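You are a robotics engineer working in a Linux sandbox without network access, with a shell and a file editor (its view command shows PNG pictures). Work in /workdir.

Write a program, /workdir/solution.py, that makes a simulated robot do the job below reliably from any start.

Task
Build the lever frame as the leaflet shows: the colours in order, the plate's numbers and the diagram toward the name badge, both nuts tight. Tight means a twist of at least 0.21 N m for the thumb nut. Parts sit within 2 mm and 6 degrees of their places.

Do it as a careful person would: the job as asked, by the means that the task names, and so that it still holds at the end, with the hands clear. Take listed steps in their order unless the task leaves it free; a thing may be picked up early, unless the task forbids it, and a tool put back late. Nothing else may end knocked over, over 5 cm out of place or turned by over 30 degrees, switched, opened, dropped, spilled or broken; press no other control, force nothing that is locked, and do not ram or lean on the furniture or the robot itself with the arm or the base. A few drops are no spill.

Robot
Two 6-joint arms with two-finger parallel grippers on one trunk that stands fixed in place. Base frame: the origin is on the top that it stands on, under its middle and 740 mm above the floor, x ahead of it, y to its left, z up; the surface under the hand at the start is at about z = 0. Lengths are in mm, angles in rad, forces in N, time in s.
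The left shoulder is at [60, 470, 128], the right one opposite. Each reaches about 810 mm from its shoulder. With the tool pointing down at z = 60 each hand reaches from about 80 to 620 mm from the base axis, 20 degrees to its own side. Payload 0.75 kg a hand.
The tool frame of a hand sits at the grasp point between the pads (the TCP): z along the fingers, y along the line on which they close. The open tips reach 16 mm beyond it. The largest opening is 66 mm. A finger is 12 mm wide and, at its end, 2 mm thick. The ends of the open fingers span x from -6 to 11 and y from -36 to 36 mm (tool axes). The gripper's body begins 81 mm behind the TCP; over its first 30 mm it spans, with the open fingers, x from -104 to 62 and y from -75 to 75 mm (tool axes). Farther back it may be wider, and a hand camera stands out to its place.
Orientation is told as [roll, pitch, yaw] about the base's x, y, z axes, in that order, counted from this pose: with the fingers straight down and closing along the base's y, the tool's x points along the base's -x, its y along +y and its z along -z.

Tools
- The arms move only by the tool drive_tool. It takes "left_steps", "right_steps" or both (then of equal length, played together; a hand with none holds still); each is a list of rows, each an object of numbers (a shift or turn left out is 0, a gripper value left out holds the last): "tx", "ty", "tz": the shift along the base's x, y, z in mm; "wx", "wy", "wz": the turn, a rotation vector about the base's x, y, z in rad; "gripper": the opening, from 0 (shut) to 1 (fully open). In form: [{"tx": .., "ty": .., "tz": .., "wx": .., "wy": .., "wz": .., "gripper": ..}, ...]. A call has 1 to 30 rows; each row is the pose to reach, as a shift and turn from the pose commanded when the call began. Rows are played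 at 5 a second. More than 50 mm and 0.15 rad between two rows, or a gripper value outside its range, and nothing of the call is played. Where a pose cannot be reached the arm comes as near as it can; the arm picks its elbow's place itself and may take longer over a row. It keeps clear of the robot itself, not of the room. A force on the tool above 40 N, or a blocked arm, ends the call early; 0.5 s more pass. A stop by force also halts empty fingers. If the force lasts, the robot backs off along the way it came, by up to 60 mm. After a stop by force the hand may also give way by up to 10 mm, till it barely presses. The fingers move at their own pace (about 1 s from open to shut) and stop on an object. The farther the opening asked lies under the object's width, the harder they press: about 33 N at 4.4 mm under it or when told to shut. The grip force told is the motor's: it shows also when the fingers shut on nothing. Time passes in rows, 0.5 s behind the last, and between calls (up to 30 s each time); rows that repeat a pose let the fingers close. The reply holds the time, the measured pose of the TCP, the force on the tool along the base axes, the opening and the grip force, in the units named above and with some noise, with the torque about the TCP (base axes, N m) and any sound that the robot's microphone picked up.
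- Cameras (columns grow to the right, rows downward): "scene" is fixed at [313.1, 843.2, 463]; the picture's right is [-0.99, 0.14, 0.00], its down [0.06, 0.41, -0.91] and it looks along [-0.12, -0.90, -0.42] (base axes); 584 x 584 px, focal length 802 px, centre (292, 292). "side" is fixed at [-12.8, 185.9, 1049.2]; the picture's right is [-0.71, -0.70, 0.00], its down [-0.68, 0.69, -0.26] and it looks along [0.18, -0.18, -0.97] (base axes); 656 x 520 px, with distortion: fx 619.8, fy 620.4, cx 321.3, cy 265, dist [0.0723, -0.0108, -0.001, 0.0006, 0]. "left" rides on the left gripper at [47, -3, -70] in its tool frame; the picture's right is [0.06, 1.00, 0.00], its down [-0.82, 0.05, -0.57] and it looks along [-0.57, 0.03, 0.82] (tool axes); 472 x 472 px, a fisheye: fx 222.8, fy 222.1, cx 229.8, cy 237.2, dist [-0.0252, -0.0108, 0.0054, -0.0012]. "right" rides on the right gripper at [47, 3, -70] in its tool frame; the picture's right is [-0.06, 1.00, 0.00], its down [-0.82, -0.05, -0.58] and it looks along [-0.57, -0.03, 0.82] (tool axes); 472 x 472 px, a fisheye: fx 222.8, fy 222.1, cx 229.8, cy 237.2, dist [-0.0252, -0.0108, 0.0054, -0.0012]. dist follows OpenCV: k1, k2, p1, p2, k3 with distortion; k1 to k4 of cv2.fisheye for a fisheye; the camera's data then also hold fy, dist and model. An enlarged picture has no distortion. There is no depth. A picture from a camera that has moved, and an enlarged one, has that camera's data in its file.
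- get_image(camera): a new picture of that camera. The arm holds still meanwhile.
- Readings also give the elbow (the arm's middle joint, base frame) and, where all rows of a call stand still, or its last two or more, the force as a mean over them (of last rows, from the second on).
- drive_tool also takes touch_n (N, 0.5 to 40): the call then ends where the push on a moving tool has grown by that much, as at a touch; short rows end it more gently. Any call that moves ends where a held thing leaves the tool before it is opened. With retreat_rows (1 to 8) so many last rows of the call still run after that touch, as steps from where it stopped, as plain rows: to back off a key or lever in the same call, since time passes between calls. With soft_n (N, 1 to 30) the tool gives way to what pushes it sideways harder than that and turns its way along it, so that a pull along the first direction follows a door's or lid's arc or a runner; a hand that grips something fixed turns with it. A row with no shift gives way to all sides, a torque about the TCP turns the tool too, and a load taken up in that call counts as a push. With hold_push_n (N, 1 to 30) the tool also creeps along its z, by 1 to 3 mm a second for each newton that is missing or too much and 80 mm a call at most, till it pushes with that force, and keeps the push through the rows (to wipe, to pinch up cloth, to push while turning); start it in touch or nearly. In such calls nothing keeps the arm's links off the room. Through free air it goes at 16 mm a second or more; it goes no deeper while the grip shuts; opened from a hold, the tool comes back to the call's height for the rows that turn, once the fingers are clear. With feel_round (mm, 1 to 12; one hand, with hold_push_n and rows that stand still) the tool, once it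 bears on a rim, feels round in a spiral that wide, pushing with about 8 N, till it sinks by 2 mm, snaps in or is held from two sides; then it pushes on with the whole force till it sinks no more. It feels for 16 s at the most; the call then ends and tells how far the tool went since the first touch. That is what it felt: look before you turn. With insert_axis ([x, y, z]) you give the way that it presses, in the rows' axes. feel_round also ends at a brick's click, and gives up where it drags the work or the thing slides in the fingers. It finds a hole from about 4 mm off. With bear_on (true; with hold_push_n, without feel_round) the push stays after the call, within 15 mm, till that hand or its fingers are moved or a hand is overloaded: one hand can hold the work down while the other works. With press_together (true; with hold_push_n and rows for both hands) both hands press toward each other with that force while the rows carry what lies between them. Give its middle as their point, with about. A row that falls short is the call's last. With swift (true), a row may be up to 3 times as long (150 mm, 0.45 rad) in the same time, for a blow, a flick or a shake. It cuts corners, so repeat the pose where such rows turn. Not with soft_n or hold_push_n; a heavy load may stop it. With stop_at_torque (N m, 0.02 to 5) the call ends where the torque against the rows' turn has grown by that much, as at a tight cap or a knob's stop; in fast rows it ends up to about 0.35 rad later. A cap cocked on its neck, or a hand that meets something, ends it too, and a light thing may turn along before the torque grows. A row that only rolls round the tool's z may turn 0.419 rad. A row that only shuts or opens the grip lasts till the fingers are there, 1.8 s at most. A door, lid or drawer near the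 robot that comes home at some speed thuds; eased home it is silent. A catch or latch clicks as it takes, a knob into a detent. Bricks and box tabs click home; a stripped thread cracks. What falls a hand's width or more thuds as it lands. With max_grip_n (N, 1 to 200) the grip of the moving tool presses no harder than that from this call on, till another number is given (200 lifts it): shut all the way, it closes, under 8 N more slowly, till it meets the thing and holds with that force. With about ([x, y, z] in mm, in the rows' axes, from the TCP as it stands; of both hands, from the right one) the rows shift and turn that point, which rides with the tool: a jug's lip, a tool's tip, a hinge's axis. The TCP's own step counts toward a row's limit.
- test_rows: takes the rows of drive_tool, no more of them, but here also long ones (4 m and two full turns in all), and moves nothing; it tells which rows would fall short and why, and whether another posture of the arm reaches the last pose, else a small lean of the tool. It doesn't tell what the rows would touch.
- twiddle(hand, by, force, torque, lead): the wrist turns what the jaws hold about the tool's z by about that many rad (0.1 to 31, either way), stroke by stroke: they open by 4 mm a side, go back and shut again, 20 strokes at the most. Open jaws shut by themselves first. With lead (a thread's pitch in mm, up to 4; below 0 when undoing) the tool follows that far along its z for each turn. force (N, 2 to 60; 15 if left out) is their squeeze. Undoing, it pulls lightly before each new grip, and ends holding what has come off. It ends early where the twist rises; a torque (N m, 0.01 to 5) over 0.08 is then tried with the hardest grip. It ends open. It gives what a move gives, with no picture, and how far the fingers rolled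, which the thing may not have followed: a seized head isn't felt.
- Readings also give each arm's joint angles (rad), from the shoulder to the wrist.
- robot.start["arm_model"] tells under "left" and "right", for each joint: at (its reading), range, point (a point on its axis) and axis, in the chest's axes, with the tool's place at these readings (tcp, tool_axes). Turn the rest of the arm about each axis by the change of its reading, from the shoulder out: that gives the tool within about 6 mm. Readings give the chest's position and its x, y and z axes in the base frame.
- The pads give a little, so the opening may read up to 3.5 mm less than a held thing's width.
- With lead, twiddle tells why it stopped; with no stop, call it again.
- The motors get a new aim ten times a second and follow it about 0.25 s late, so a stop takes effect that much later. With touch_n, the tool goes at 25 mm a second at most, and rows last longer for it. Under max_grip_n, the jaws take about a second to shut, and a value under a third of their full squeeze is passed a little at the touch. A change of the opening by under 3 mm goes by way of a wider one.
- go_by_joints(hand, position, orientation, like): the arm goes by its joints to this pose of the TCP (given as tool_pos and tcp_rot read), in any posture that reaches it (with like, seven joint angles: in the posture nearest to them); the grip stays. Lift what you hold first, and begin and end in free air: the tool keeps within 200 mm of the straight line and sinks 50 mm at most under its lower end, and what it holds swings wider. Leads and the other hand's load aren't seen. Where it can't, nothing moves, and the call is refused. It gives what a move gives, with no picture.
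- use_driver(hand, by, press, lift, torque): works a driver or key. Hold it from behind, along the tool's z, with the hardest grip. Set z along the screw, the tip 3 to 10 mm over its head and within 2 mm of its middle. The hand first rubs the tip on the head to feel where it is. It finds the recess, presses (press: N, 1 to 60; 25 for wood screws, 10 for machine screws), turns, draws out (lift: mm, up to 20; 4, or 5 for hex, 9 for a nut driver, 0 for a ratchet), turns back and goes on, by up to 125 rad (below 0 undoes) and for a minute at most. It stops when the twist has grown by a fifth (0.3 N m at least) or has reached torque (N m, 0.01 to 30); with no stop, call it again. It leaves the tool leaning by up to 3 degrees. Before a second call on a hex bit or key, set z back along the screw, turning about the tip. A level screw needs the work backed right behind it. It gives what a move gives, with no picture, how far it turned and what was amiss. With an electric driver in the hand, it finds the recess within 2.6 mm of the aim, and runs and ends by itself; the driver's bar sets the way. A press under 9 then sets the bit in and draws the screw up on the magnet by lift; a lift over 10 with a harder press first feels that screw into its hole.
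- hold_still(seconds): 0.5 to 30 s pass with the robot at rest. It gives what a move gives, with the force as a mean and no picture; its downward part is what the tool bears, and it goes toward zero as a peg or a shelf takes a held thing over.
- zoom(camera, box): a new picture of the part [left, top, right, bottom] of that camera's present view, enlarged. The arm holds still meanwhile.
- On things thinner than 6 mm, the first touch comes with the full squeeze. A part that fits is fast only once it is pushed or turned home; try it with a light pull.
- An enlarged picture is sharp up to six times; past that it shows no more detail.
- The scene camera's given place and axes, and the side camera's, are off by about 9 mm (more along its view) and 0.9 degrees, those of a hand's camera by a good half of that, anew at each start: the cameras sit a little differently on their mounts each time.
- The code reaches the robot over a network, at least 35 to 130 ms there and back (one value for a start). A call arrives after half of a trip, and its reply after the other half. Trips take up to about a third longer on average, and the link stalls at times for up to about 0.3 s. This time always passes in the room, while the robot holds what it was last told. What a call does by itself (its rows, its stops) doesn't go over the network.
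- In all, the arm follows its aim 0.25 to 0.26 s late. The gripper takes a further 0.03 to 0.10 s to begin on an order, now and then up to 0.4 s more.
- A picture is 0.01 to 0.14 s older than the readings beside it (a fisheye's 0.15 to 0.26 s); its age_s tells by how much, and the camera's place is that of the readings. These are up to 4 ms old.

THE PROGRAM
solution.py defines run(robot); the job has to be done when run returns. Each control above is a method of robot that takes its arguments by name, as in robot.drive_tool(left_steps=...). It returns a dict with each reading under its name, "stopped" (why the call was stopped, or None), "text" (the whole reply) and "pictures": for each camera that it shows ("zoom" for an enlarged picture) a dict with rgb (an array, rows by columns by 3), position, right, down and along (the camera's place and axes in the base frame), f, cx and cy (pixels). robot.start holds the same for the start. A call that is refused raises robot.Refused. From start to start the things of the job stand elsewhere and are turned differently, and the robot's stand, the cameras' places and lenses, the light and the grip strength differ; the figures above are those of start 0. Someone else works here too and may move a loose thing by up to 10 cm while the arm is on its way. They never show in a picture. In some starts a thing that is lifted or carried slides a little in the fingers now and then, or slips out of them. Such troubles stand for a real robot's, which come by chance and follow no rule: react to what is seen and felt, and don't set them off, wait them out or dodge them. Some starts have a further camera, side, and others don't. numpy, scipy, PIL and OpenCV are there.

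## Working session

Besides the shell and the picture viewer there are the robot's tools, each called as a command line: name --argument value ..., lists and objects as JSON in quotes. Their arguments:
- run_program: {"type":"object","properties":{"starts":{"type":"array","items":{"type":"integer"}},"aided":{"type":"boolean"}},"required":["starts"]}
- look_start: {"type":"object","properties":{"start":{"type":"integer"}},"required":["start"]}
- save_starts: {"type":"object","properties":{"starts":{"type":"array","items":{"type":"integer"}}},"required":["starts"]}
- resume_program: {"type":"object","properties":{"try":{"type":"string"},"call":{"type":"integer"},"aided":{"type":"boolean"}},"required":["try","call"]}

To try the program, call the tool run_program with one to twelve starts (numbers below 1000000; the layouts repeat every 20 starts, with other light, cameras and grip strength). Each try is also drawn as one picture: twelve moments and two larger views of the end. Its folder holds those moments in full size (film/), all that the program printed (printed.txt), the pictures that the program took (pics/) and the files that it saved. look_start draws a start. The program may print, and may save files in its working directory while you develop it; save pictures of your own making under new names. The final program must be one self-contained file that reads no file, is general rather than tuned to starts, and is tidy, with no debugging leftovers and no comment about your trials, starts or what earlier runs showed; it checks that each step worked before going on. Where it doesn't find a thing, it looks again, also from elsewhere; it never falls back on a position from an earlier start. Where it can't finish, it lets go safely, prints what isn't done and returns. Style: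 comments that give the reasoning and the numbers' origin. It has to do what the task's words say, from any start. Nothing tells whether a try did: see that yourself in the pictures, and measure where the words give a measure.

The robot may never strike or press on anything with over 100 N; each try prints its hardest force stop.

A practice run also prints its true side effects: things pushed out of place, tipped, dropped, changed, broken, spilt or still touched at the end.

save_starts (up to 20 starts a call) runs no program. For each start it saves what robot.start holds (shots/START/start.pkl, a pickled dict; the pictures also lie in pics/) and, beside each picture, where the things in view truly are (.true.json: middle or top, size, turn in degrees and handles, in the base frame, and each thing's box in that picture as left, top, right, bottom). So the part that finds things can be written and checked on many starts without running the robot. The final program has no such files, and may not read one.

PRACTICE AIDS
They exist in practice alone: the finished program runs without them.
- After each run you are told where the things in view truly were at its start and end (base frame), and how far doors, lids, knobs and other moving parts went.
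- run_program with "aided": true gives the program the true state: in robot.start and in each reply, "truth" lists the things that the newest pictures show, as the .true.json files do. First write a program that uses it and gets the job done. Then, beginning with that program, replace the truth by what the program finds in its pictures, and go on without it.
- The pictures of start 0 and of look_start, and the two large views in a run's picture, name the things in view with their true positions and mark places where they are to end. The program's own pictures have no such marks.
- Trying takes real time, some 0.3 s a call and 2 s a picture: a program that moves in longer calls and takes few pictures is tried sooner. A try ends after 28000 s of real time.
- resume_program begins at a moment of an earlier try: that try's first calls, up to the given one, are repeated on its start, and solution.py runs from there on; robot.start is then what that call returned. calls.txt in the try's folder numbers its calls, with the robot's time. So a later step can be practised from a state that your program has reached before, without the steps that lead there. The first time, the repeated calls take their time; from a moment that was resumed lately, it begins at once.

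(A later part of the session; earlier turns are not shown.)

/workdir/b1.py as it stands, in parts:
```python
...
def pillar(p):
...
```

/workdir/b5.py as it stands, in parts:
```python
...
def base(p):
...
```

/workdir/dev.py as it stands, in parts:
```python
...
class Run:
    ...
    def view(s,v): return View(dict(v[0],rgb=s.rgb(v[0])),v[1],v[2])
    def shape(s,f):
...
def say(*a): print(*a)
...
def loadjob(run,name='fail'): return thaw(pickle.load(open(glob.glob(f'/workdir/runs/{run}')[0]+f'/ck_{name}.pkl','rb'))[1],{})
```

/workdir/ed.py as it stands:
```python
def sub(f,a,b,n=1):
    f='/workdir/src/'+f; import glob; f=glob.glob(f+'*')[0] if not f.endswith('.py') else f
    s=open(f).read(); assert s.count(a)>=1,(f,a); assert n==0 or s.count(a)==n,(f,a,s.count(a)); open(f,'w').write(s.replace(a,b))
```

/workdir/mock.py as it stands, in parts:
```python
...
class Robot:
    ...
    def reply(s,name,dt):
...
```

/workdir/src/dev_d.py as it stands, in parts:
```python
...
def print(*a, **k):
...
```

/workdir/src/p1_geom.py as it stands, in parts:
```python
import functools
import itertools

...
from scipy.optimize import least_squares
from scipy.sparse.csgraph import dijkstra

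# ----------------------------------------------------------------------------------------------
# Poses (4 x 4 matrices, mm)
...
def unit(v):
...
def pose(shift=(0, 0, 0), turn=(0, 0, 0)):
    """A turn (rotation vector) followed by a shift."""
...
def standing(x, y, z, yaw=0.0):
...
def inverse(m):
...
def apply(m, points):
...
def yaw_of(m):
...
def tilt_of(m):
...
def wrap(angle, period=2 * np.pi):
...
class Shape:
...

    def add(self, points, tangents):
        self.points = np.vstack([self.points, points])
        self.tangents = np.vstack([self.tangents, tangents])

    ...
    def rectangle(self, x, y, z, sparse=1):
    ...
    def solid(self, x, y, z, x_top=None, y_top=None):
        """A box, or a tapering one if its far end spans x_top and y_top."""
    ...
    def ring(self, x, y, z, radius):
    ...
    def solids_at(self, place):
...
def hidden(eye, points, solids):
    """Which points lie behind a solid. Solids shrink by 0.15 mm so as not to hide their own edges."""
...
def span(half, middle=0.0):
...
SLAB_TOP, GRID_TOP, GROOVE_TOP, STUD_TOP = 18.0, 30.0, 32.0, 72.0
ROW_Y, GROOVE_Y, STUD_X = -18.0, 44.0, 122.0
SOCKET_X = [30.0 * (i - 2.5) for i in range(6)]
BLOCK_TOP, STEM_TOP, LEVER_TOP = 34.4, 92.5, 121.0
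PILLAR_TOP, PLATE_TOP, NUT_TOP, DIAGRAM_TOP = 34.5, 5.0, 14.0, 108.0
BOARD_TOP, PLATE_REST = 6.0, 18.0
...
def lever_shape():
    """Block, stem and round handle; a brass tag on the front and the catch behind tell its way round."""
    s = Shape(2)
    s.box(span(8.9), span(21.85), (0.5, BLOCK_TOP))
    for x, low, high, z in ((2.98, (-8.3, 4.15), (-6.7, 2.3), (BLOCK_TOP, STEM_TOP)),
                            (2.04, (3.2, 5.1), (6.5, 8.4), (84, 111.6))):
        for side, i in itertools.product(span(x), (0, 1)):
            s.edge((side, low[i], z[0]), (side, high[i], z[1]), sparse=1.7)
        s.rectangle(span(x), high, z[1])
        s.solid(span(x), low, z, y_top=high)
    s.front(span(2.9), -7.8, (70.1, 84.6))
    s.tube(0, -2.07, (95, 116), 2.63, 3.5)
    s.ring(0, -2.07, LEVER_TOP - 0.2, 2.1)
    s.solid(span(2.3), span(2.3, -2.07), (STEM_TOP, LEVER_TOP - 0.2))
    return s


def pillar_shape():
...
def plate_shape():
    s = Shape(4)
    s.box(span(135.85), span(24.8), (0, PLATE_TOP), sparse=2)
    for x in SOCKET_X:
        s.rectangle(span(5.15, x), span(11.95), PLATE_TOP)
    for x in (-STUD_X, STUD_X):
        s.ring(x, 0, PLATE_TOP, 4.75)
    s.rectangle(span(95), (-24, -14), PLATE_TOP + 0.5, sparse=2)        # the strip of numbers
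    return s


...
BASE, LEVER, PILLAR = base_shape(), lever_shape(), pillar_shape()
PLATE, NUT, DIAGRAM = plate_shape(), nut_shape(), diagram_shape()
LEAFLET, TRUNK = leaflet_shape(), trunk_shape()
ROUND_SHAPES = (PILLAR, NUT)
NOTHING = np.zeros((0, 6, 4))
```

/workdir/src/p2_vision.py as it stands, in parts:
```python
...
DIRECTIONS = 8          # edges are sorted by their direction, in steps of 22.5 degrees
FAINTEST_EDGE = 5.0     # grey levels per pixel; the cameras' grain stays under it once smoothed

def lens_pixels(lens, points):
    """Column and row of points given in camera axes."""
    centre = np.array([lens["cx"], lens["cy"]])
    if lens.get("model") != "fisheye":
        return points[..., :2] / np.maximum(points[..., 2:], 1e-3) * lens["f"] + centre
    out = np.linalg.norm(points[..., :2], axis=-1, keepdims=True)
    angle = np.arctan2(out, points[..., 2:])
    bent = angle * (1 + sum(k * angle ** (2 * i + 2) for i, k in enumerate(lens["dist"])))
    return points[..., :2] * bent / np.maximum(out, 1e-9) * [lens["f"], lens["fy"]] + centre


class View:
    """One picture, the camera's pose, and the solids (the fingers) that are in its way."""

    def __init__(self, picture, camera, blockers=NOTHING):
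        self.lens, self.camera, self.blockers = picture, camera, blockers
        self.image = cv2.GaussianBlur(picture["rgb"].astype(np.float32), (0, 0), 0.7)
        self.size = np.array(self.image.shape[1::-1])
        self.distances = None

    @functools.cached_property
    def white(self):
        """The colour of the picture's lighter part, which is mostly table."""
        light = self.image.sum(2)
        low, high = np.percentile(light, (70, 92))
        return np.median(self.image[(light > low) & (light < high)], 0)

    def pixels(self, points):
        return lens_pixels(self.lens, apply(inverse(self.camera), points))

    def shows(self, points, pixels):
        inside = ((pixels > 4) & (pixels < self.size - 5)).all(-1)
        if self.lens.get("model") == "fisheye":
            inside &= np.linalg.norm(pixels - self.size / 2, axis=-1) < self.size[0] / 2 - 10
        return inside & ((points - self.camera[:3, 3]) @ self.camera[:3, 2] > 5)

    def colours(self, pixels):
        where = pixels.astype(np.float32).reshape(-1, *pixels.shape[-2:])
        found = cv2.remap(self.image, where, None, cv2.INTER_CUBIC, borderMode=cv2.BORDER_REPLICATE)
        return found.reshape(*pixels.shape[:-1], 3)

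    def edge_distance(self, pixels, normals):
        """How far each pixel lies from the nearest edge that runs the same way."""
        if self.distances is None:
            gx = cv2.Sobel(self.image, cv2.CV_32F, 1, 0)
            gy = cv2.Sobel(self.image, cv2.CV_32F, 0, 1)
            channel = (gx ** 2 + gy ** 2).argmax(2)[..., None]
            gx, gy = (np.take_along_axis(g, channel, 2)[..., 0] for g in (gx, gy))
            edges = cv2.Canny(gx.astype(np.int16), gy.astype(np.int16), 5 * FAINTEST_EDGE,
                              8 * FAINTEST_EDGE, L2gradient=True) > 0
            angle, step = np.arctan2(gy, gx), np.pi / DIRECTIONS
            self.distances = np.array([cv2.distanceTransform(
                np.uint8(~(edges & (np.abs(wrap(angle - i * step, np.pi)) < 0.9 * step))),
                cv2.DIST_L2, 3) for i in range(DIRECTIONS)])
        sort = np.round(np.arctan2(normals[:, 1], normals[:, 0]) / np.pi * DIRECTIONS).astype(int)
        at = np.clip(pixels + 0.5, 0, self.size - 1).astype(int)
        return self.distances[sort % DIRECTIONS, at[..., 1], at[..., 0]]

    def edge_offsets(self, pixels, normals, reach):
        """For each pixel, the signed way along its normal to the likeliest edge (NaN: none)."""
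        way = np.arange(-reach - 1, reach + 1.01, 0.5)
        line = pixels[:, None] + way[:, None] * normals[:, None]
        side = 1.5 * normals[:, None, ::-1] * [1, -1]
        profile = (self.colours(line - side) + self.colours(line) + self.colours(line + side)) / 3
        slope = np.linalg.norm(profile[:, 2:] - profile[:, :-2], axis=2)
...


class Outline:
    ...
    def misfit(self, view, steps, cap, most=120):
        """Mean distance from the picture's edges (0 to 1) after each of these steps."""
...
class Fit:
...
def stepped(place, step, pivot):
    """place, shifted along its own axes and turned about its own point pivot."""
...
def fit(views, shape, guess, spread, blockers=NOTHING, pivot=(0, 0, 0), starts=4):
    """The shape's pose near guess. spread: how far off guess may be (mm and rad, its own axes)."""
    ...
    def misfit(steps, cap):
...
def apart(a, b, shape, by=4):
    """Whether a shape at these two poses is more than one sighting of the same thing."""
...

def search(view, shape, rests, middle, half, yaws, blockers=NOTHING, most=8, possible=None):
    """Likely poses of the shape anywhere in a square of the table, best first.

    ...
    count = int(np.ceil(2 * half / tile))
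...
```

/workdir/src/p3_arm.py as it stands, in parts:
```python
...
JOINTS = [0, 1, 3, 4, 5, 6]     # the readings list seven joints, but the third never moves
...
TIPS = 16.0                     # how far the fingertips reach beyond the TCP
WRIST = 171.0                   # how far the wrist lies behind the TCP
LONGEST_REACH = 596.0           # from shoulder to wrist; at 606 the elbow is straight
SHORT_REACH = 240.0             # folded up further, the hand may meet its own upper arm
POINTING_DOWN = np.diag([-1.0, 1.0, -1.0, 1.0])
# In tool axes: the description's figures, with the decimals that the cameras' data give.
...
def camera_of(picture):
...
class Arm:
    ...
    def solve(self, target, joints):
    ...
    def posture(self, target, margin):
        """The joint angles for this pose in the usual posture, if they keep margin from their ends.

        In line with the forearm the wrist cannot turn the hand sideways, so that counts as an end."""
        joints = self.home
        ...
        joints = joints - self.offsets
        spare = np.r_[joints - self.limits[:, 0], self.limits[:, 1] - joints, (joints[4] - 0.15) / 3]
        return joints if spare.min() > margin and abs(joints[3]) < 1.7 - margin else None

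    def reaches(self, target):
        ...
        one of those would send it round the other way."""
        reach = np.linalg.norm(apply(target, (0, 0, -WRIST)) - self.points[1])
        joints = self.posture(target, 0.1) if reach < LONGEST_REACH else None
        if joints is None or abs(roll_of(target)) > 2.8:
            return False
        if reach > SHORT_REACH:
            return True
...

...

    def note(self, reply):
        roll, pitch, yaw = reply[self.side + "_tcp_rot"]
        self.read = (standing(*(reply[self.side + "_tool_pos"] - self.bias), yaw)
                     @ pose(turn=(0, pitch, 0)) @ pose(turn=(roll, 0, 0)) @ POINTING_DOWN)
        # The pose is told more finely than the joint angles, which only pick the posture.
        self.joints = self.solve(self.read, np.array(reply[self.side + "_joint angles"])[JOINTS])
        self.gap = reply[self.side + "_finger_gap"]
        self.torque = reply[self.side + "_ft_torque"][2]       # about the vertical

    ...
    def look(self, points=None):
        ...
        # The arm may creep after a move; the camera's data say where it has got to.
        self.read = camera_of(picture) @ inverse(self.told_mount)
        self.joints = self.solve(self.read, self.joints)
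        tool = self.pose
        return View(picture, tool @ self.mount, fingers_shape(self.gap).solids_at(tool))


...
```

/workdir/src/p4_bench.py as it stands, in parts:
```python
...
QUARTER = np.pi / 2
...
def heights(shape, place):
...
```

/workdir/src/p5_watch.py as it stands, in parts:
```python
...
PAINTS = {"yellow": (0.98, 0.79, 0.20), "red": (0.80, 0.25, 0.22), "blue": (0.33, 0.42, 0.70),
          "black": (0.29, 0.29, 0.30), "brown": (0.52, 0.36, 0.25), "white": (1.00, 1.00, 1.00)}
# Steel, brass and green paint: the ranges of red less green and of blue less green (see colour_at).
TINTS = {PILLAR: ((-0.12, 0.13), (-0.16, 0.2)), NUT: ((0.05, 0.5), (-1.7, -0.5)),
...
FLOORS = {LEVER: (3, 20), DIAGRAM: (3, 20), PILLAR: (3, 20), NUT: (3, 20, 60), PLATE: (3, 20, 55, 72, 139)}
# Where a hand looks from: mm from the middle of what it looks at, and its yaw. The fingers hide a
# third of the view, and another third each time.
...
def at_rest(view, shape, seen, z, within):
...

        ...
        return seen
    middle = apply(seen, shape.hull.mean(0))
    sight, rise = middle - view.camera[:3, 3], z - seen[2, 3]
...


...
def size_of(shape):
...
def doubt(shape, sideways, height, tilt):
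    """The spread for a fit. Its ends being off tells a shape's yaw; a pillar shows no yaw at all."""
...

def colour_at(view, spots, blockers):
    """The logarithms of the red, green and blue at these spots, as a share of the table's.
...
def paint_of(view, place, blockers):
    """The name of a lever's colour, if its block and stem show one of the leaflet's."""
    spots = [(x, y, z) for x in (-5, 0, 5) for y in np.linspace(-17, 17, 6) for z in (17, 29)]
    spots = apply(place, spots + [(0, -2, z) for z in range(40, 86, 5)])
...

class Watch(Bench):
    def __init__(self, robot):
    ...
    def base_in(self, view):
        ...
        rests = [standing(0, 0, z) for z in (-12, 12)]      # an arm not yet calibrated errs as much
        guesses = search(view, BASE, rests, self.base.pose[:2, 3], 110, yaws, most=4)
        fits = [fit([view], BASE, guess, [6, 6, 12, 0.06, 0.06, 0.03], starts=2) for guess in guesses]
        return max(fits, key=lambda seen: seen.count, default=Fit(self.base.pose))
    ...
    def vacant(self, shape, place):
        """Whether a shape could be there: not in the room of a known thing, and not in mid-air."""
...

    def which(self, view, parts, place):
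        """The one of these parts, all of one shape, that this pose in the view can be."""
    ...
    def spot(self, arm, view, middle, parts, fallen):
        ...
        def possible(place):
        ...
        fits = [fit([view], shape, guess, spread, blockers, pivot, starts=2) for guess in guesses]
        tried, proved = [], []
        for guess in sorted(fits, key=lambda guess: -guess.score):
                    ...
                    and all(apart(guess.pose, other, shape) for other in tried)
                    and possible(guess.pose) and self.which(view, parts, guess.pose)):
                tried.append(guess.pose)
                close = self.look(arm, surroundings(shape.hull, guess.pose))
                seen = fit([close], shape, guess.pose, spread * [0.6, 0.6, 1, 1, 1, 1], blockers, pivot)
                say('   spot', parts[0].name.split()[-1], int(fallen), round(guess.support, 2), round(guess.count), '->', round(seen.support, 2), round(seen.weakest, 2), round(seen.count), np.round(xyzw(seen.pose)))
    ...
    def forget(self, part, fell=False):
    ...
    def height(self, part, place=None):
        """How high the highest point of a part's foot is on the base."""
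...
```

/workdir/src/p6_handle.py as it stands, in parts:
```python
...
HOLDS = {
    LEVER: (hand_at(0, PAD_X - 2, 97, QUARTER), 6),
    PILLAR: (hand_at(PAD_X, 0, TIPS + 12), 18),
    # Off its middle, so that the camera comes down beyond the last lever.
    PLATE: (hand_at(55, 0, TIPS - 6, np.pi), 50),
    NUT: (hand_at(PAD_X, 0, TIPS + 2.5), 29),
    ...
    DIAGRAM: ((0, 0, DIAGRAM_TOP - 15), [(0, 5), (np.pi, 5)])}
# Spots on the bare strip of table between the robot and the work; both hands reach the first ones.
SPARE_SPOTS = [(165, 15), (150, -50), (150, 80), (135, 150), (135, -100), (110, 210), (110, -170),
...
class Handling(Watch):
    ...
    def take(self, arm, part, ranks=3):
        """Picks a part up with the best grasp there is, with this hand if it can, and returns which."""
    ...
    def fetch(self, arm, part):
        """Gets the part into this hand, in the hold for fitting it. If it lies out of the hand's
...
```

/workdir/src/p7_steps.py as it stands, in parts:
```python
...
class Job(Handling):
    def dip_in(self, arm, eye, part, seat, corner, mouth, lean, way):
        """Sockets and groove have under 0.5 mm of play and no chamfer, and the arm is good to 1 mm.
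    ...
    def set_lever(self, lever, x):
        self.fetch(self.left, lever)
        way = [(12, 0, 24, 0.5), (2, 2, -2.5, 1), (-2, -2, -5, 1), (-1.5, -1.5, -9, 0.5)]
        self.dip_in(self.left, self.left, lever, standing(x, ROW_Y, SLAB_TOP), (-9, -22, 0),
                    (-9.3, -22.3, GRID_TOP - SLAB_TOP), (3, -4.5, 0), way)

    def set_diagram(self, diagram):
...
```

```bash
cd /workdir; cat > e.py <<'EOF'
from ed import sub
sub('p3','''WRIST = 171.0                   # how far the wrist lies behind the TCP
LONGEST_REACH = 596.0           # from shoulder to wrist; at 606 the elbow is straight
SHORT_REACH = 240.0             # folded up further, the hand may meet its own upper arm
''','''STRAIGHT = 0.2                  # the elbow's angle at the longest reach
FOLDED = 2.45                   # with the elbow bent further, the hand may meet its own upper arm
''')
sub('p3','''        In line with the forearm the wrist cannot turn the hand sideways, so that counts as an end."""''',
'''        A straight elbow or wrist cannot move the hand every way, so that counts as an end."""''')
sub('p3','''        spare = np.r_[joints - self.limits[:, 0], self.limits[:, 1] - joints, (joints[4] - 0.15) / 3]
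''','''        spare = np.r_[joints - self.limits[:, 0], self.limits[:, 1] - joints,
                      (joints[2] - STRAIGHT) / 3.5, (joints[4] - 0.15) / 3]
''')
sub('p3','''        reach = np.linalg.norm(apply(target, (0, 0, -WRIST)) - self.points[1])
        joints = self.posture(target, 0.1) if reach < LONGEST_REACH else None
''','''        joints = self.posture(target, 0.1)
''')
sub('p3','if reach > SHORT_REACH:','if joints[2] < FOLDED:')
sub('p3','''    def note(self, reply):
        roll, pitch, yaw = reply[self.side + "_tcp_rot"]
        self.read = (standing(*(reply[self.side + "_tool_pos"] - self.bias), yaw)
                     @ pose(turn=(0, pitch, 0)) @ pose(turn=(roll, 0, 0)) @ POINTING_DOWN)
        # The pose is told more finely than the joint angles, which only pick the posture.
        self.joints = self.solve(self.read, np.array(reply[self.side + "_joint angles"])[JOINTS])
''','''    def follow(self, read, joints):
        """The pose is told more finely than the joint angles, so it corrects them where it can."""
        self.read, self.joints = read, joints
        with contextlib.suppress(Trouble):
            self.joints = self.solve(read, joints)

    def note(self, reply):
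        roll, pitch, yaw = reply[self.side + "_tcp_rot"]
        read = (standing(*(reply[self.side + "_tool_pos"] - self.bias), yaw)
                @ pose(turn=(0, pitch, 0)) @ pose(turn=(roll, 0, 0)) @ POINTING_DOWN)
        self.follow(read, np.array(reply[self.side + "_joint angles"])[JOINTS])
''')
sub('p3','''        self.read = camera_of(picture) @ inverse(self.told_mount)
        self.joints = self.solve(self.read, self.joints)
''','''        self.follow(camera_of(picture) @ inverse(self.told_mount), self.joints)
''')
sub('p1','import functools\n','import contextlib\nimport functools\n')
sub('p7','''        self.fetch(self.left, lever)
        way = [(12, 0, 24, 0.5), (2, 2, -2.5, 1), (-2, -2, -5, 1), (-1.5, -1.5, -9, 0.5)]
        self.dip_in(self.left, self.left, lever, standing(x, ROW_Y, SLAB_TOP), (-9, -22, 0),
                    (-9.3, -22.3, GRID_TOP - SLAB_TOP), (3, -4.5, 0), way)
''','''        seat, lean = standing(x, ROW_Y, SLAB_TOP), (3, -4.5, 0)
        # The levers wait on the left, but the last socket may lie beyond the left arm's reach.
        farthest = self.base.pose @ seat @ pose((12, 0, 36), 0.5 * np.radians(lean)) @ HOLDS[LEVER][0]
        arm = self.right if self.left.posture(farthest, 0.06) is None else self.left
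        self.fetch(arm, lever)
        way = [(12, 0, 24, 0.5), (2, 2, -2.5, 1), (-2, -2, -5, 1), (-1.5, -1.5, -9, 0.5)]
        self.dip_in(arm, arm, lever, seat, (-9, -22, 0), (-9.3, -22.3, GRID_TOP - SLAB_TOP), lean, way)
''')
s=open('/workdir/src/p2_vision.py').read()
s=s[:s.index('def search(')]+'''@functools.cache
def aspects(shape):
    """200 directions spread all round a shape, and 64 samples of the edges that show from each."""
    k = np.arange(200) + 0.5
    z, turn = 1 - k / 100, k * np.pi * (3 - np.sqrt(5))
    directions = np.c_[np.sqrt(1 - z * z) * np.cos(turn), np.sqrt(1 - z * z) * np.sin(turn), z]
    samples = []
    for eye in shape.middle + 260 * directions:
        edges = np.array(shape.samples(eye))
        points, tangents = edges = edges[:, np.isfinite(edges[0, :, 0])]
        length = np.linalg.norm(np.cross(tangents, unit(points - eye)), axis=1)
        along = np.cumsum(length ** 2 * ~hidden(eye, points, shape.solids))
        samples.append(edges[:, np.searchsorted(along, (np.arange(64) + 0.5) / 64 * along[-1])])
    return directions, np.array(samples)


class Search:
    """Tries very many poses of a shape in a whole view, by looking each sample's misfit up in maps:
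    one for each direction of an edge, and one of how unlike the shape's own the colour is."""

    RIM = 80        # pixels added round the maps, so that no shifted sample falls off them

    def __init__(self, view, shape, blockers, unlike=None):
        self.view, self.shape = view, shape
        self.core = shape.core[np.linspace(0, len(shape.core) - 1, 24).astype(int)]
        colour = np.zeros(view.size) if unlike is None else np.clip(unlike - 0.6, 0, 1)
        maps = np.concatenate([np.minimum(view.distances / 4, 1), [colour]])
        # Where tall things are in the way, a sample counts as it would among chance edges.
        maps[:, view.covered(np.concatenate([blockers, view.blockers]), 40)] = 0.6
        rim = (self.RIM, self.RIM)
        self.maps = np.pad(np.uint8(100 * maps), ((0, 0), rim, rim), constant_values=60)

    def misfits(self, places, ticks=(0,)):
        """For each pose, shifted by each of ticks along x and along y, the misfit (0 to 2)."""
        directions, samples = aspects(self.shape)
        turns, origins = places[:, :3, :3], places[:, None, :3, 3]
        eyes = (self.view.camera[:3, 3] - origins) @ turns - self.shape.middle
        edges = samples[(eyes[:, 0] @ directions.T).argmax(1)] @ turns.mT[:, None]
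        points = np.concatenate([edges[:, 0], self.core @ turns.mT], 1) + origins
        pixels = self.view.pixels(points)
        along = self.view.pixels(points[:, :64] + edges[:, 1]) - pixels[:, :64]
        sort = np.full(points.shape[:2], DIRECTIONS)
        sort[:, :64] = np.round(np.arctan2(along[..., 0], -along[..., 1]) / np.pi * DIRECTIONS) % DIRECTIONS
        strides, limit = np.array(self.maps.strides), self.RIM / 2
        cells = sort * strides[0] + np.int32(pixels.clip(0, self.view.size - 1) + self.RIM + 0.5) @ strides[:0:-1]
        shifts = [np.multiply.outer(self.view.pixels(points + way) - pixels, ticks) for way in np.eye(3)[:2]]
        x, y = (strides[:0:-1] @ np.int32(shift.clip(-limit, limit).round()) for shift in shifts)
        found = self.maps.take((cells[..., None] + x)[..., None] + y[:, :, None])
        return (found[:, :64].mean(1, np.float32) + found[:, 64:].mean(1, np.float32)) / 100

    def anywhere(self, rests, yaws, middle, half):
        """Poses in a square of the table, the likeliest first.

        rests: the shape's poses on the spot (how it lies, how high) before it is turned by one of yaws."""
        tile = 50.0                             # over this width a shape's look hardly changes
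        ticks = np.arange(-tile / 2, tile / 2, 2.5)
        count = int(np.ceil(2 * half / tile))
        lies = np.array([standing(0, 0, 0, yaw) @ rest for rest in rests for yaw in yaws
                         if self.shape not in ROUND_SHAPES or abs(rest[2, 2]) < 0.99 or yaw < yaws[0] + 0.4])
        found = []
        for index in np.ndindex(count, count):
            spot = middle + (np.array(index) - (count - 1) / 2) * tile
            for places in np.array_split(pose((*spot, 0)) @ lies, len(lies) // 40 + 1):
                misfits = self.misfits(places, ticks).reshape(len(places), -1)
                places[:, :2, 3] += ticks[np.transpose(np.divmod(misfits.argmin(1), len(ticks)))]
                found += zip(misfits.min(1), places)
        return [place for _, place in sorted(found, key=lambda pair: pair[0])]

    def any_way(self, place):
        """The likeliest pose near this one, however the shape leans, and its misfit."""
        chance, places = np.random.default_rng(0), place[None]
        spread = np.r_[4, 4, 6, np.minimum(9 / self.shape.reach, 0.3)]
        for scale in (1, 0.7, 0.5, 0.3, 0.2):
            steps = chance.normal(size=(len(places), 600 // len(places), 6)) * spread * scale
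            places = np.array([*places, *(stepped(place, step, self.shape.middle)
                                          for place, some in zip(places, steps) for step in some)])
            misfits = self.misfits(places).ravel()
            places = places[np.argsort(misfits)[:12]]
        return misfits.min(), places[0]


def distinct(places, shape, most, possible=None):
    """The first few of these poses that differ from each other and are possible."""
    kept = []
    for place in places[:2000]:
        if len(kept) < most and all(apart(place, other, shape, 8) for other in kept):
            if possible is None or possible(place):
                kept.append(place)
    return kept
'''
open('/workdir/src/p2_vision.py','w').write(s)
sub('p2','''        self.distances = None

''','''
''')
sub('p2','''    def edge_distance(self, pixels, normals):
        """How far each pixel lies from the nearest edge that runs the same way."""
        if self.distances is None:
            gx = cv2.Sobel(self.image, cv2.CV_32F, 1, 0)
            gy = cv2.Sobel(self.image, cv2.CV_32F, 0, 1)
            channel = (gx ** 2 + gy ** 2).argmax(2)[..., None]
            gx, gy = (np.take_along_axis(g, channel, 2)[..., 0] for g in (gx, gy))
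            edges = cv2.Canny(gx.astype(np.int16), gy.astype(np.int16), 5 * FAINTEST_EDGE,
                              8 * FAINTEST_EDGE, L2gradient=True) > 0
            angle, step = np.arctan2(gy, gx), np.pi / DIRECTIONS
            self.distances = np.array([cv2.distanceTransform(
                np.uint8(~(edges & (np.abs(wrap(angle - i * step, np.pi)) < 0.9 * step))),
                cv2.DIST_L2, 3) for i in range(DIRECTIONS)])
        sort =''','''    def covered(self, solids, height):
        """The pixels of a whole view that are outside the lens, or on solids that stand over height."""
        ticks = np.arange(2, self.size[0], 4)
        out = np.stack(np.meshgrid(ticks - self.lens["cx"], ticks - self.lens["cy"]), 2).reshape(-1, 2)
        radius, angles = np.linalg.norm(out, axis=1), np.linspace(0, 1.5, 50)
        angle = np.interp(radius / self.lens["f"], bent(self.lens, angles), angles)
        rays = np.c_[unit(out) * np.sin(angle)[:, None], np.cos(angle)] @ self.camera[:3, :3].T
        eye = self.camera[:3, 3]
        ends = eye + rays * (height - eye[2]) / np.minimum(rays[:, 2:], -0.3)
        covered = np.any([hidden(eye, ends, solid[None]) for solid in solids], 0)
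        covered |= radius > self.size[0] / 2 - 10
        return covered.reshape(len(ticks), -1).repeat(4, 0).repeat(4, 1)

    @functools.cached_property
    def distances(self):
        """For each direction, how far each pixel lies from the nearest edge that runs that way."""
        gx = cv2.Sobel(self.image, cv2.CV_32F, 1, 0)
        gy = cv2.Sobel(self.image, cv2.CV_32F, 0, 1)
        channel = (gx ** 2 + gy ** 2).argmax(2)[..., None]
        gx, gy = (np.take_along_axis(g, channel, 2)[..., 0] for g in (gx, gy))
        edges = cv2.Canny(gx.astype(np.int16), gy.astype(np.int16), 5 * FAINTEST_EDGE,
                          8 * FAINTEST_EDGE, L2gradient=True) > 0
        angle, step = np.arctan2(gy, gx), np.pi / DIRECTIONS
        masks = [edges & (np.abs(wrap(angle - i * step, np.pi)) < 0.9 * step) for i in range(DIRECTIONS)]
        return np.array([cv2.distanceTransform(np.uint8(~mask), cv2.DIST_L2, 3) for mask in masks])

    def edge_distance(self, pixels, normals):
        sort =''')
sub('p2','''def lens_pixels(lens, points):''','''def bent(lens, angle):
    """OpenCV's fisheye model: how far from the middle, in focal lengths, a ray at this angle shows."""
    return angle * np.polyval([*lens["dist"][::-1], 1], angle ** 2)


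def lens_pixels(lens, points):''')
sub('p2','''    out = np.linalg.norm(points[..., :2], axis=-1, keepdims=True)
    angle = np.arctan2(out, points[..., 2:])
    bent = angle * (1 + sum(k * angle ** (2 * i + 2) for i, k in enumerate(lens["dist"])))
    return points[..., :2] * bent / np.maximum(out, 1e-9) * [lens["f"], lens["fy"]] + centre
''','''    out = np.hypot(points[..., :1], points[..., 1:2])
    scale = bent(lens, np.arctan2(out, points[..., 2:])) / np.maximum(out, 1e-9)
    return points[..., :2] * scale * [lens["f"], lens["fy"]] + centre
''')
sub('p1','''    def add(self, points, tangents):''','''    @functools.cached_property
    def middle(self):
        return self.hull.mean(0)

    @functools.cached_property
    def reach(self):
        """How far it reaches from each of the three axes through its middle."""
        out = np.abs(self.hull - self.middle).max(0)
        return np.sqrt(out @ out - out ** 2)

    @functools.cached_property
    def core(self):
        """Spots that show its colour. They lie inside it, so as to stay on it if its pose is off."""
        return (self.hull + self.middle) / 2

    def add(self, points, tangents):''')
sub('p1','''    s.solid(span(2.3), span(2.3, -2.07), (STEM_TOP, LEVER_TOP - 0.2))
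''','''    s.solid(span(2.3), span(2.3, -2.07), (STEM_TOP, LEVER_TOP - 0.2))
    s.core = np.array([(x, y, z) for x in (-5, 0, 5) for y in np.linspace(-17, 17, 6) for z in (12, 26)]
                      + [(0, -2, z) for z in range(40, 86, 5)])         # the handle is of bare steel
''')
sub('p1','''    for x in SOCKET_X:
        s.rectangle(span(5.15, x), span(11.95), PLATE_TOP)
    for x in (-STUD_X, STUD_X):
        s.ring(x, 0, PLATE_TOP, 4.75)
''','''    for x in SOCKET_X:
        s.rectangle(span(5.15, x), span(11.95), PLATE_TOP)
    for x in (-STUD_X, STUD_X):
        s.ring(x, 0, PLATE_TOP, 4.75)
''')
EOF
python3 e.py; python3 -c "import numpy; print(numpy.__version__)"; grep -n "hull.mean(0)" src/p*.py | wc -l
```

```text
2.3.5
7
```

```bash
cd /workdir; cat > e.py <<'EOF'
from ed import sub
sub('p1','for z in (12, 26)]','for z in (17, 29)]')
sub('p1','from scipy.sparse.csgraph import dijkstra\n','from scipy.sparse.csgraph import dijkstra\nfrom scipy.spatial.transform import Rotation\n')
s=open('/workdir/src/p2_vision.py').read()
a,b=s.index('    def misfits(self, places, ticks=(0,)):'),s.index('def distinct(')
s=s[:a]+'''    def cells(self, pixels):
        """Where in the first map these pixels are."""
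        return np.int32(pixels.clip(0, self.view.size - 1) + self.RIM + 0.5) @ self.maps.strides[:0:-1]

    def misfits(self, places, ticks=None):
        """For each pose, shifted by each of ticks along x and along y, the misfit (0 to 200)."""
        directions, samples = aspects(self.shape)
        turns, origins = places[:, :3, :3], places[:, None, :3, 3]
        eyes = (self.view.camera[:3, 3] - origins) @ turns - self.shape.middle
        turns = turns.swapaxes(1, 2)
        edges = samples[(eyes[:, 0] @ directions.T).argmax(1)] @ turns[:, None]
        points = np.concatenate([edges[:, 0], self.core @ turns], 1) + origins
        pixels = self.view.pixels(points)
        along = self.view.pixels(points[:, :64] + edges[:, 1]) - pixels[:, :64]
        sort = np.full(points.shape[:2], DIRECTIONS)
        sort[:, :64] = np.round(np.arctan2(along[..., 0], -along[..., 1]) / np.pi * DIRECTIONS) % DIRECTIONS
        cells = sort * self.maps.strides[0] + self.cells(pixels)
        if ticks is not None:
            shifts = [np.multiply.outer(self.view.pixels(points + way) - pixels, ticks) for way in np.eye(3)[:2]]
            x, y = (self.maps.strides[:0:-1] @ np.int32(shift.clip(-self.RIM / 2, self.RIM / 2).round())
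                    for shift in shifts)
            cells = (cells[..., None] + x)[..., None] + y[:, :, None]
        found = self.maps.take(cells)
        return found[:, :64].sum(1, np.uint16) / 64 + found[:, 64:].sum(1, np.uint16) / len(self.core)

    def anywhere(self, rests, yaws, middle, half):
        """Poses in a square of the table, the likeliest first.

        rests: the shape's poses on the spot (how it lies, how high) before it is turned by one of yaws."""
        tile = 50.0                             # over this width a shape's look hardly changes
        ticks = np.arange(-tile / 2, tile / 2, 2.5)
        room = np.stack(np.meshgrid(ticks, ticks, (15, 50, 100)), -1)
        count = int(np.ceil(2 * half / tile))
        lies = np.array([standing(0, 0, 0, yaw) @ rest for rest in rests for yaw in yaws
                         if self.shape not in ROUND_SHAPES or abs(rest[2, 2]) < 0.99 or yaw < yaws[0] + 0.4])
        found = []
        for index in np.ndindex(count, count):
            spot = np.r_[middle + (np.array(index) - (count - 1) / 2) * tile, 0]
            if self.maps[-1].take(self.cells(self.view.pixels(spot + room))).min() > 30:
                continue                        # nothing of its colour shows here
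            for places in np.array_split(pose(spot) @ lies, len(lies) // 20 + 1):
                misfits = self.misfits(places, ticks).reshape(len(places), -1)
                places[:, :2, 3] += ticks[np.transpose(np.divmod(misfits.argmin(1), len(ticks)))]
                found += zip(misfits.min(1), places)
        return [place for _, place in sorted(found, key=lambda pair: pair[0])]

    def any_way(self, place):
        """The least misfit near this pose, however the shape leans, and the pose that has it."""
        chance, places, middle = np.random.default_rng(0), place[None], self.shape.middle
        spread = np.r_[4, 4, 4, np.minimum(9 / self.shape.reach, 0.3)]
        for scale in (1, 0.7, 0.5, 0.3, 0.2):
            steps = chance.normal(size=(600, 6)) * spread * scale
            nudges = np.tile(np.eye(4), (600, 1, 1))
            nudges[:, :3, :3] = Rotation.from_rotvec(steps[:, 3:]).as_matrix()
            nudges[:, :3, 3] = steps[:, :3] + middle - nudges[:, :3, :3] @ middle
            places = np.concatenate([places, np.resize(places, nudges.shape) @ nudges])
            misfits = self.misfits(places)
            places = places[np.argsort(misfits)[:12]]
        return misfits.min(), places[0]


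'''+s[b:]
open('/workdir/src/p2_vision.py','w').write(s)
sub('p2','''    @functools.cached_property
    def white(self):
        """The colour of the picture's lighter part, which is mostly table."""
        light = self.image.sum(2)
        low, high = np.percentile(light, (70, 92))
        return np.median(self.image[(light > low) & (light < high)], 0)
''','''    @functools.cached_property
    def shades(self):
        """The logarithms of each pixel's red, green and blue, as a share of the colour of the
        picture's lighter part, which is mostly table."""
        light = self.image.sum(2)
        low, high = np.percentile(light, (70, 92))
        return np.log(self.image / np.median(self.image[(light >= low) & (light <= high)], 0) + 0.06)
''')
s=open('/workdir/src/p5_watch.py').read()
a,b=s.index('def colour_at('),s.index('class Watch(')
s=s[:a]+'''def unlike(part, shades):
    """How far these shades (see View) are from a part's own colour; under 1 they can be it."""
    if part.shape is LEVER:
        off = shades - np.log(np.add(PAINTS[part.name.split()[0]], 0.06))
        # Shadows change brightness more than hue. The two nearest paints are 0.47 apart.
        return np.linalg.norm(off - 0.7 * off.mean(-1, keepdims=True), axis=-1) / 0.23
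    low, high = np.transpose(TINTS[part.shape])
    return (np.abs(2 * (shades[..., ::2] - shades[..., 1:2]) - low - high) / (high - low)).max(-1)


def shade_at(view, spots, blockers):
    """The median shade of those of the spots that show; NaN if they are few."""
    solids, pixels = np.concatenate([blockers, view.blockers]), view.pixels(spots)
    shown = view.shows(spots, pixels) & ~hidden(view.camera[:3, 3], spots, solids)
    columns, rows = pixels[shown].round().astype(int).T
    return np.median(view.shades[rows, columns], 0) if len(rows) >= 12 else np.full(3, np.nan)


def looks_like(view, part, place, blockers):
    """Whether the part's own colour shows there. By its edges, an empty rim could be a pillar."""
    if part.shape is LEVER:                     # its bare handle hides some of the paint
        blockers = np.concatenate([LEVER.solids_at(place)[2:], blockers])
    return unlike(part, shade_at(view, apply(place, part.shape.core), blockers)) < 1


def ways_to_lie(shape):
    """Poses in which a shape may come to rest after a fall, with its painted middle over the origin."""
    rests = []
    for tilt, floor in LIES[shape]:
        for side in range(1 if shape in ROUND_SHAPES or tilt % 180 == 0 else 4):
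            rest = pose(turn=(0, np.radians(tilt), 0)) @ standing(0, 0, 0, side * QUARTER)
            z = heights(shape, rest)
            if np.ptp(z) < 170:                 # nothing is higher for it to lean on
                rests.append(pose((*-apply(rest, shape.core.mean(0))[:2], floor - z.min())) @ rest)
    return rests


'''+s[b:]
a,b=s.index('# Steel, brass and green paint'),s.index('# Where a hand looks from')
s=s[:a]+'''# Steel, brass and green paint: the ranges of their shades' red less green and blue less green.
TINTS = {PILLAR: ((-0.12, 0.13), (-0.16, 0.2)), NUT: ((0.05, 0.5), (-1.7, -0.5)),
         PLATE: ((-0.5, -0.06), (-0.25, 0.15)), DIAGRAM: ((-9, 9), (-9, 9))}
# How a fallen part may lie: its tilt in degrees, and the height of its lowest point. 10 mm will do
# for the table, a board or the base's slab; the others are the pillars', studs' and levers' tops.
LIES = {LEVER: [(0, 10), (25, 10), (65, 5), (90, 10), (115, 5)],
        PILLAR: [(0, 10), (45, 10), (90, 10), (90, 32)],
        NUT: [(0, 10), (45, 10), (90, 10), (135, 10), (180, 10), (0, 60), (180, 60)],
        PLATE: [(0, 10), (20, 10), (55, 10), (90, 10), (160, 10), (180, 10), (0, 60), (20, 60), (0, 139)],
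        DIAGRAM: [(0, 10), (45, 10), (90, 10)]}
'''+s[b:]
a,b=s.index('    def which(self'),s.index('        tried, proved = [], []')
s=s[:a]+'''    def which(self, view, parts, place, fallen=False):
        """The one of these parts, all of one shape, that this pose in the view can be."""
        parts = [part for part in parts if part not in self.known]
        if parts and (fallen or parts[0].shape is LEVER):
            blockers = self.blockers()
            parts = [part for part in parts if looks_like(view, part, place, blockers)]
        return parts[0] if parts and self.vacant(parts[0].shape, place) else None

    def guesses(self, view, middle, parts, fallen):
        """Likely poses in a whole view of these parts, all of one shape."""
        shape, blockers = parts[0].shape, np.concatenate([self.blockers(), LEAFLET.solids])
        step = 5 if shape in (PLATE, DIAGRAM) else 10
        if fallen:
            search = Search(view, shape, blockers, np.min([unlike(part, view.shades) for part in parts], 0))
            places = search.anywhere(ways_to_lie(shape), np.radians(np.arange(0, 360, step)), middle, 175)
            places = distinct(places, shape, 30) + [part.pose for part in parts]
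            places = [place for _, place in sorted(map(search.any_way, places), key=lambda pair: pair[0])]
        else:
            rests = [standing(0, 0, PLATE_REST if shape is PLATE else BOARD_TOP)]
            places = Search(view, shape, blockers).anywhere(rests, np.radians(np.arange(-130, -49, step)), middle, 175)
        return distinct(places, shape, 8 + 2 * len(parts), lambda place: self.which(view, parts, place, fallen))

    def spot(self, arm, view, middle, parts, fallen):
        """Poses of these parts, all of one shape, that are guessed in the whole view and borne out
        by an enlarged one; the best come first."""
        shape, blockers = parts[0].shape, self.blockers()
        spread = doubt(shape, 3, 3, min(0.1, 6 / size_of(shape)) if fallen else 0.005)
        fits = [fit([view], shape, guess, spread, blockers, shape.middle, starts=2)
                for guess in self.guesses(view, middle, parts, fallen)]
'''+s[b:]
s=s.replace('''                    and possible(guess.pose) and self.which(view, parts, guess.pose)):''','''                    and self.which(view, parts, guess.pose, fallen)):''')
s=s.replace('''spread * [0.6, 0.6, 1, 1, 1, 1], blockers, pivot)''','''spread * [0.6, 0.6, 1, 1, 1, 1], blockers, shape.middle)''')
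s=s.replace('''        guesses = search(view, BASE, rests, self.base.pose[:2, 3], 110, yaws, most=4)
''','''        guesses = distinct(Search(view, BASE, NOTHING).anywhere(rests, yaws, self.base.pose[:2, 3], 110), BASE, 4)
''')
s=s.replace('shape.hull.mean(0)','shape.middle')
open('/workdir/src/p5_watch.py','w').write(s)
sub('p6','''# Spots on the bare strip''','''# How a part that cannot be stood up at once is laid on the table.
TOPPLED = {LEVER: [pose((-17 * s, 0, 8.9), (0, s * QUARTER, 0)) for s in (1, -1)]
           + [pose((0, 17 * s, 21.8), (s * QUARTER, 0, 0)) for s in (1, -1)],
           PILLAR: [pose((-17, 0, 8.95), (0, QUARTER, 0))],
           NUT: [pose((-9, 0, 14.5), (0, QUARTER, 0)), pose((0, 0, NUT_TOP), (np.pi, 0, 0))]}
# Spots on the bare strip''')
EOF
python3 e.py; grep -n "hull.mean(0)\|FLOORS\|LEANING\|paint_of\|colour_at\|\.white" src/p*.py
cat > tb.py <<'EOF'
"""offline: fallen search on saved whole views"""
from dev import *
import re
def cases():
    out=[]
    for d in sorted(glob.glob('runs/029_*')+glob.glob('runs/030_*')+glob.glob('runs/032_*')+glob.glob('runs/03[3-9]_*')):
        f=d+'/say.txt' if os.path.exists(d+'/say.txt') else d+'/printed.txt'
        part=None; lines=open(f).read().split('\n')
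        for l in lines:
            m=re.match(r'\[(\d+) .*STEP \w+ (.*)',l)
            if m: part=m.group(2)
            m=re.match(r'\[(\d+) .*TROUBLE (fake slip|.*left the tool|.*turned or slipped)',l)
            if m: out.append((os.path.basename(d),int(m.group(1)),part))
    return out
def setup(run,n,name):
    r=Run(run); cks=[int(re.findall(r'\d+',os.path.basename(f))[0]) for f in glob.glob(r.dir+'/ck_trouble*.pkl')]
    k=min(cks,key=lambda c:abs(c-n)); job=loadjob(run,f'trouble{k}')
    for p in job.parts+[job.base]: p.__dict__.setdefault('width',0)
    part=next((p for p in job.parts if p.carrier in job.arms),None) or next((p for p in job.parts if p not in job.known),None)
    if part is None: return None
    if part in job.known: job.forget(part,True)
    return r,job,part
def centre(shape,p):
    h=shape.hull; return apply(p,(h.min(0)+h.max(0))/2)
if __name__=='__main__':
  cs=cases(); sel=[a for a in sys.argv[1:] if not a.isdigit()]; 
  if sel: cs=[c for c in cs if any(s==c[0] for s in sel)]
  if sys.argv[-1] in '01': cs=cs[int(sys.argv[-1])::2]
  for run,n,name in cs:
    x=setup(run,n,name)
    if not x: continue
    r,job,part=x
    later=[m['n'] for m in r.looks if m['n']>n and m['gap']<55]; end=later[0] if later else 1e9
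    looks=[l for l in r.looks if n<l['n']<end and l['view'][0].get('model')=='fisheye'][:3]
    for l in looks:
        view=r.view(l['view']); word=part.name.split()[0]
        tr=[t for k,ts in r.truth if n<k<=l['n']+8 and k<end for t in ts if word in t['name'] and 'board' not in t['name']]
        tr=list({tuple(t['centre']):t for t in tr}.values())
        tr=[t for t in tr if all(np.linalg.norm(centre(o.shape,o.pose)-t['centre'])>10 for o in job.known if o.shape is part.shape)]
        mid=l['tool'][:2,3]-[25,0]; t0=time.time()
        g=job.guesses(view,mid,[part],True); dt=time.time()-t0
        if not tr: print(run,n,l['n'],part.name,'no truth',len(g)); continue
        t=tr[-1]; c=np.array(t['centre']); e=view.camera[:3,3]
        def off(p):
            q=centre(part.shape,p); return np.linalg.norm(e+(q-e)*(c[2]-e[2])/(q[2]-e[2])-c)
        k=next((i for i,p in enumerate(g) if off(p)<8),None)
        px=view.pixels(c[None]); vis=view.shows(c[None],px)[0] and not hidden(e,c[None],view.blockers)[0] and np.abs(c[:2]-mid).max()<175
        print(run[1:3],run[9:],l['n'],part.name,t['centre'],t['tilt'],'vis' if vis else 'HID','rank',k,'of',len(g),'' if k is None else f'tilt {np.degrees(tilt_of(g[k])):.0f} dz {centre(part.shape,g[k])[2]-c[2]:.0f} yaw {np.degrees(yaw_of(g[k])):.0f}/{t["yaw"]}',f'{dt:.0f}s',flush=True)
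EOF
export OMP_NUM_THREADS=1 OPENBLAS_NUM_THREADS=1; python3 tb.py 032_start2 032_start4 2>&1 | tail
```

```text
src/p1_geom.py:103:        return self.hull.mean(0)
32 2 142 black lever [351.0, 38.0, 35.0] 118 vis rank 0 of 10 tilt 125 dz -8 yaw -83/-84.0 5s
32 2 144 black lever [351.0, 38.0, 35.0] 118 vis rank 0 of 10 tilt 121 dz -9 yaw 99/-84.0 6s
32 2 146 black lever [351.0, 38.0, 35.0] 118 vis rank 1 of 10 tilt 124 dz -11 yaw 96/-84.0 6s
32 4 134 blue lever [318.0, 269.0, 67.0] 0 vis rank 7 of 10 tilt 5 dz -0 yaw -69/-74.0 3s
32 4 203 brown lever [291.0, 378.0, 70.0] 16 vis rank 0 of 10 tilt 135 dz -40 yaw -80/-75.0 4s
32 4 205 brown lever [291.0, 378.0, 70.0] 16 vis rank 5 of 10 tilt 17 dz -11 yaw 95/-75.0 5s
32 4 207 brown lever [291.0, 378.0, 70.0] 16 vis rank 0 of 10 tilt 61 dz -26 yaw -32/-75.0 5s
```

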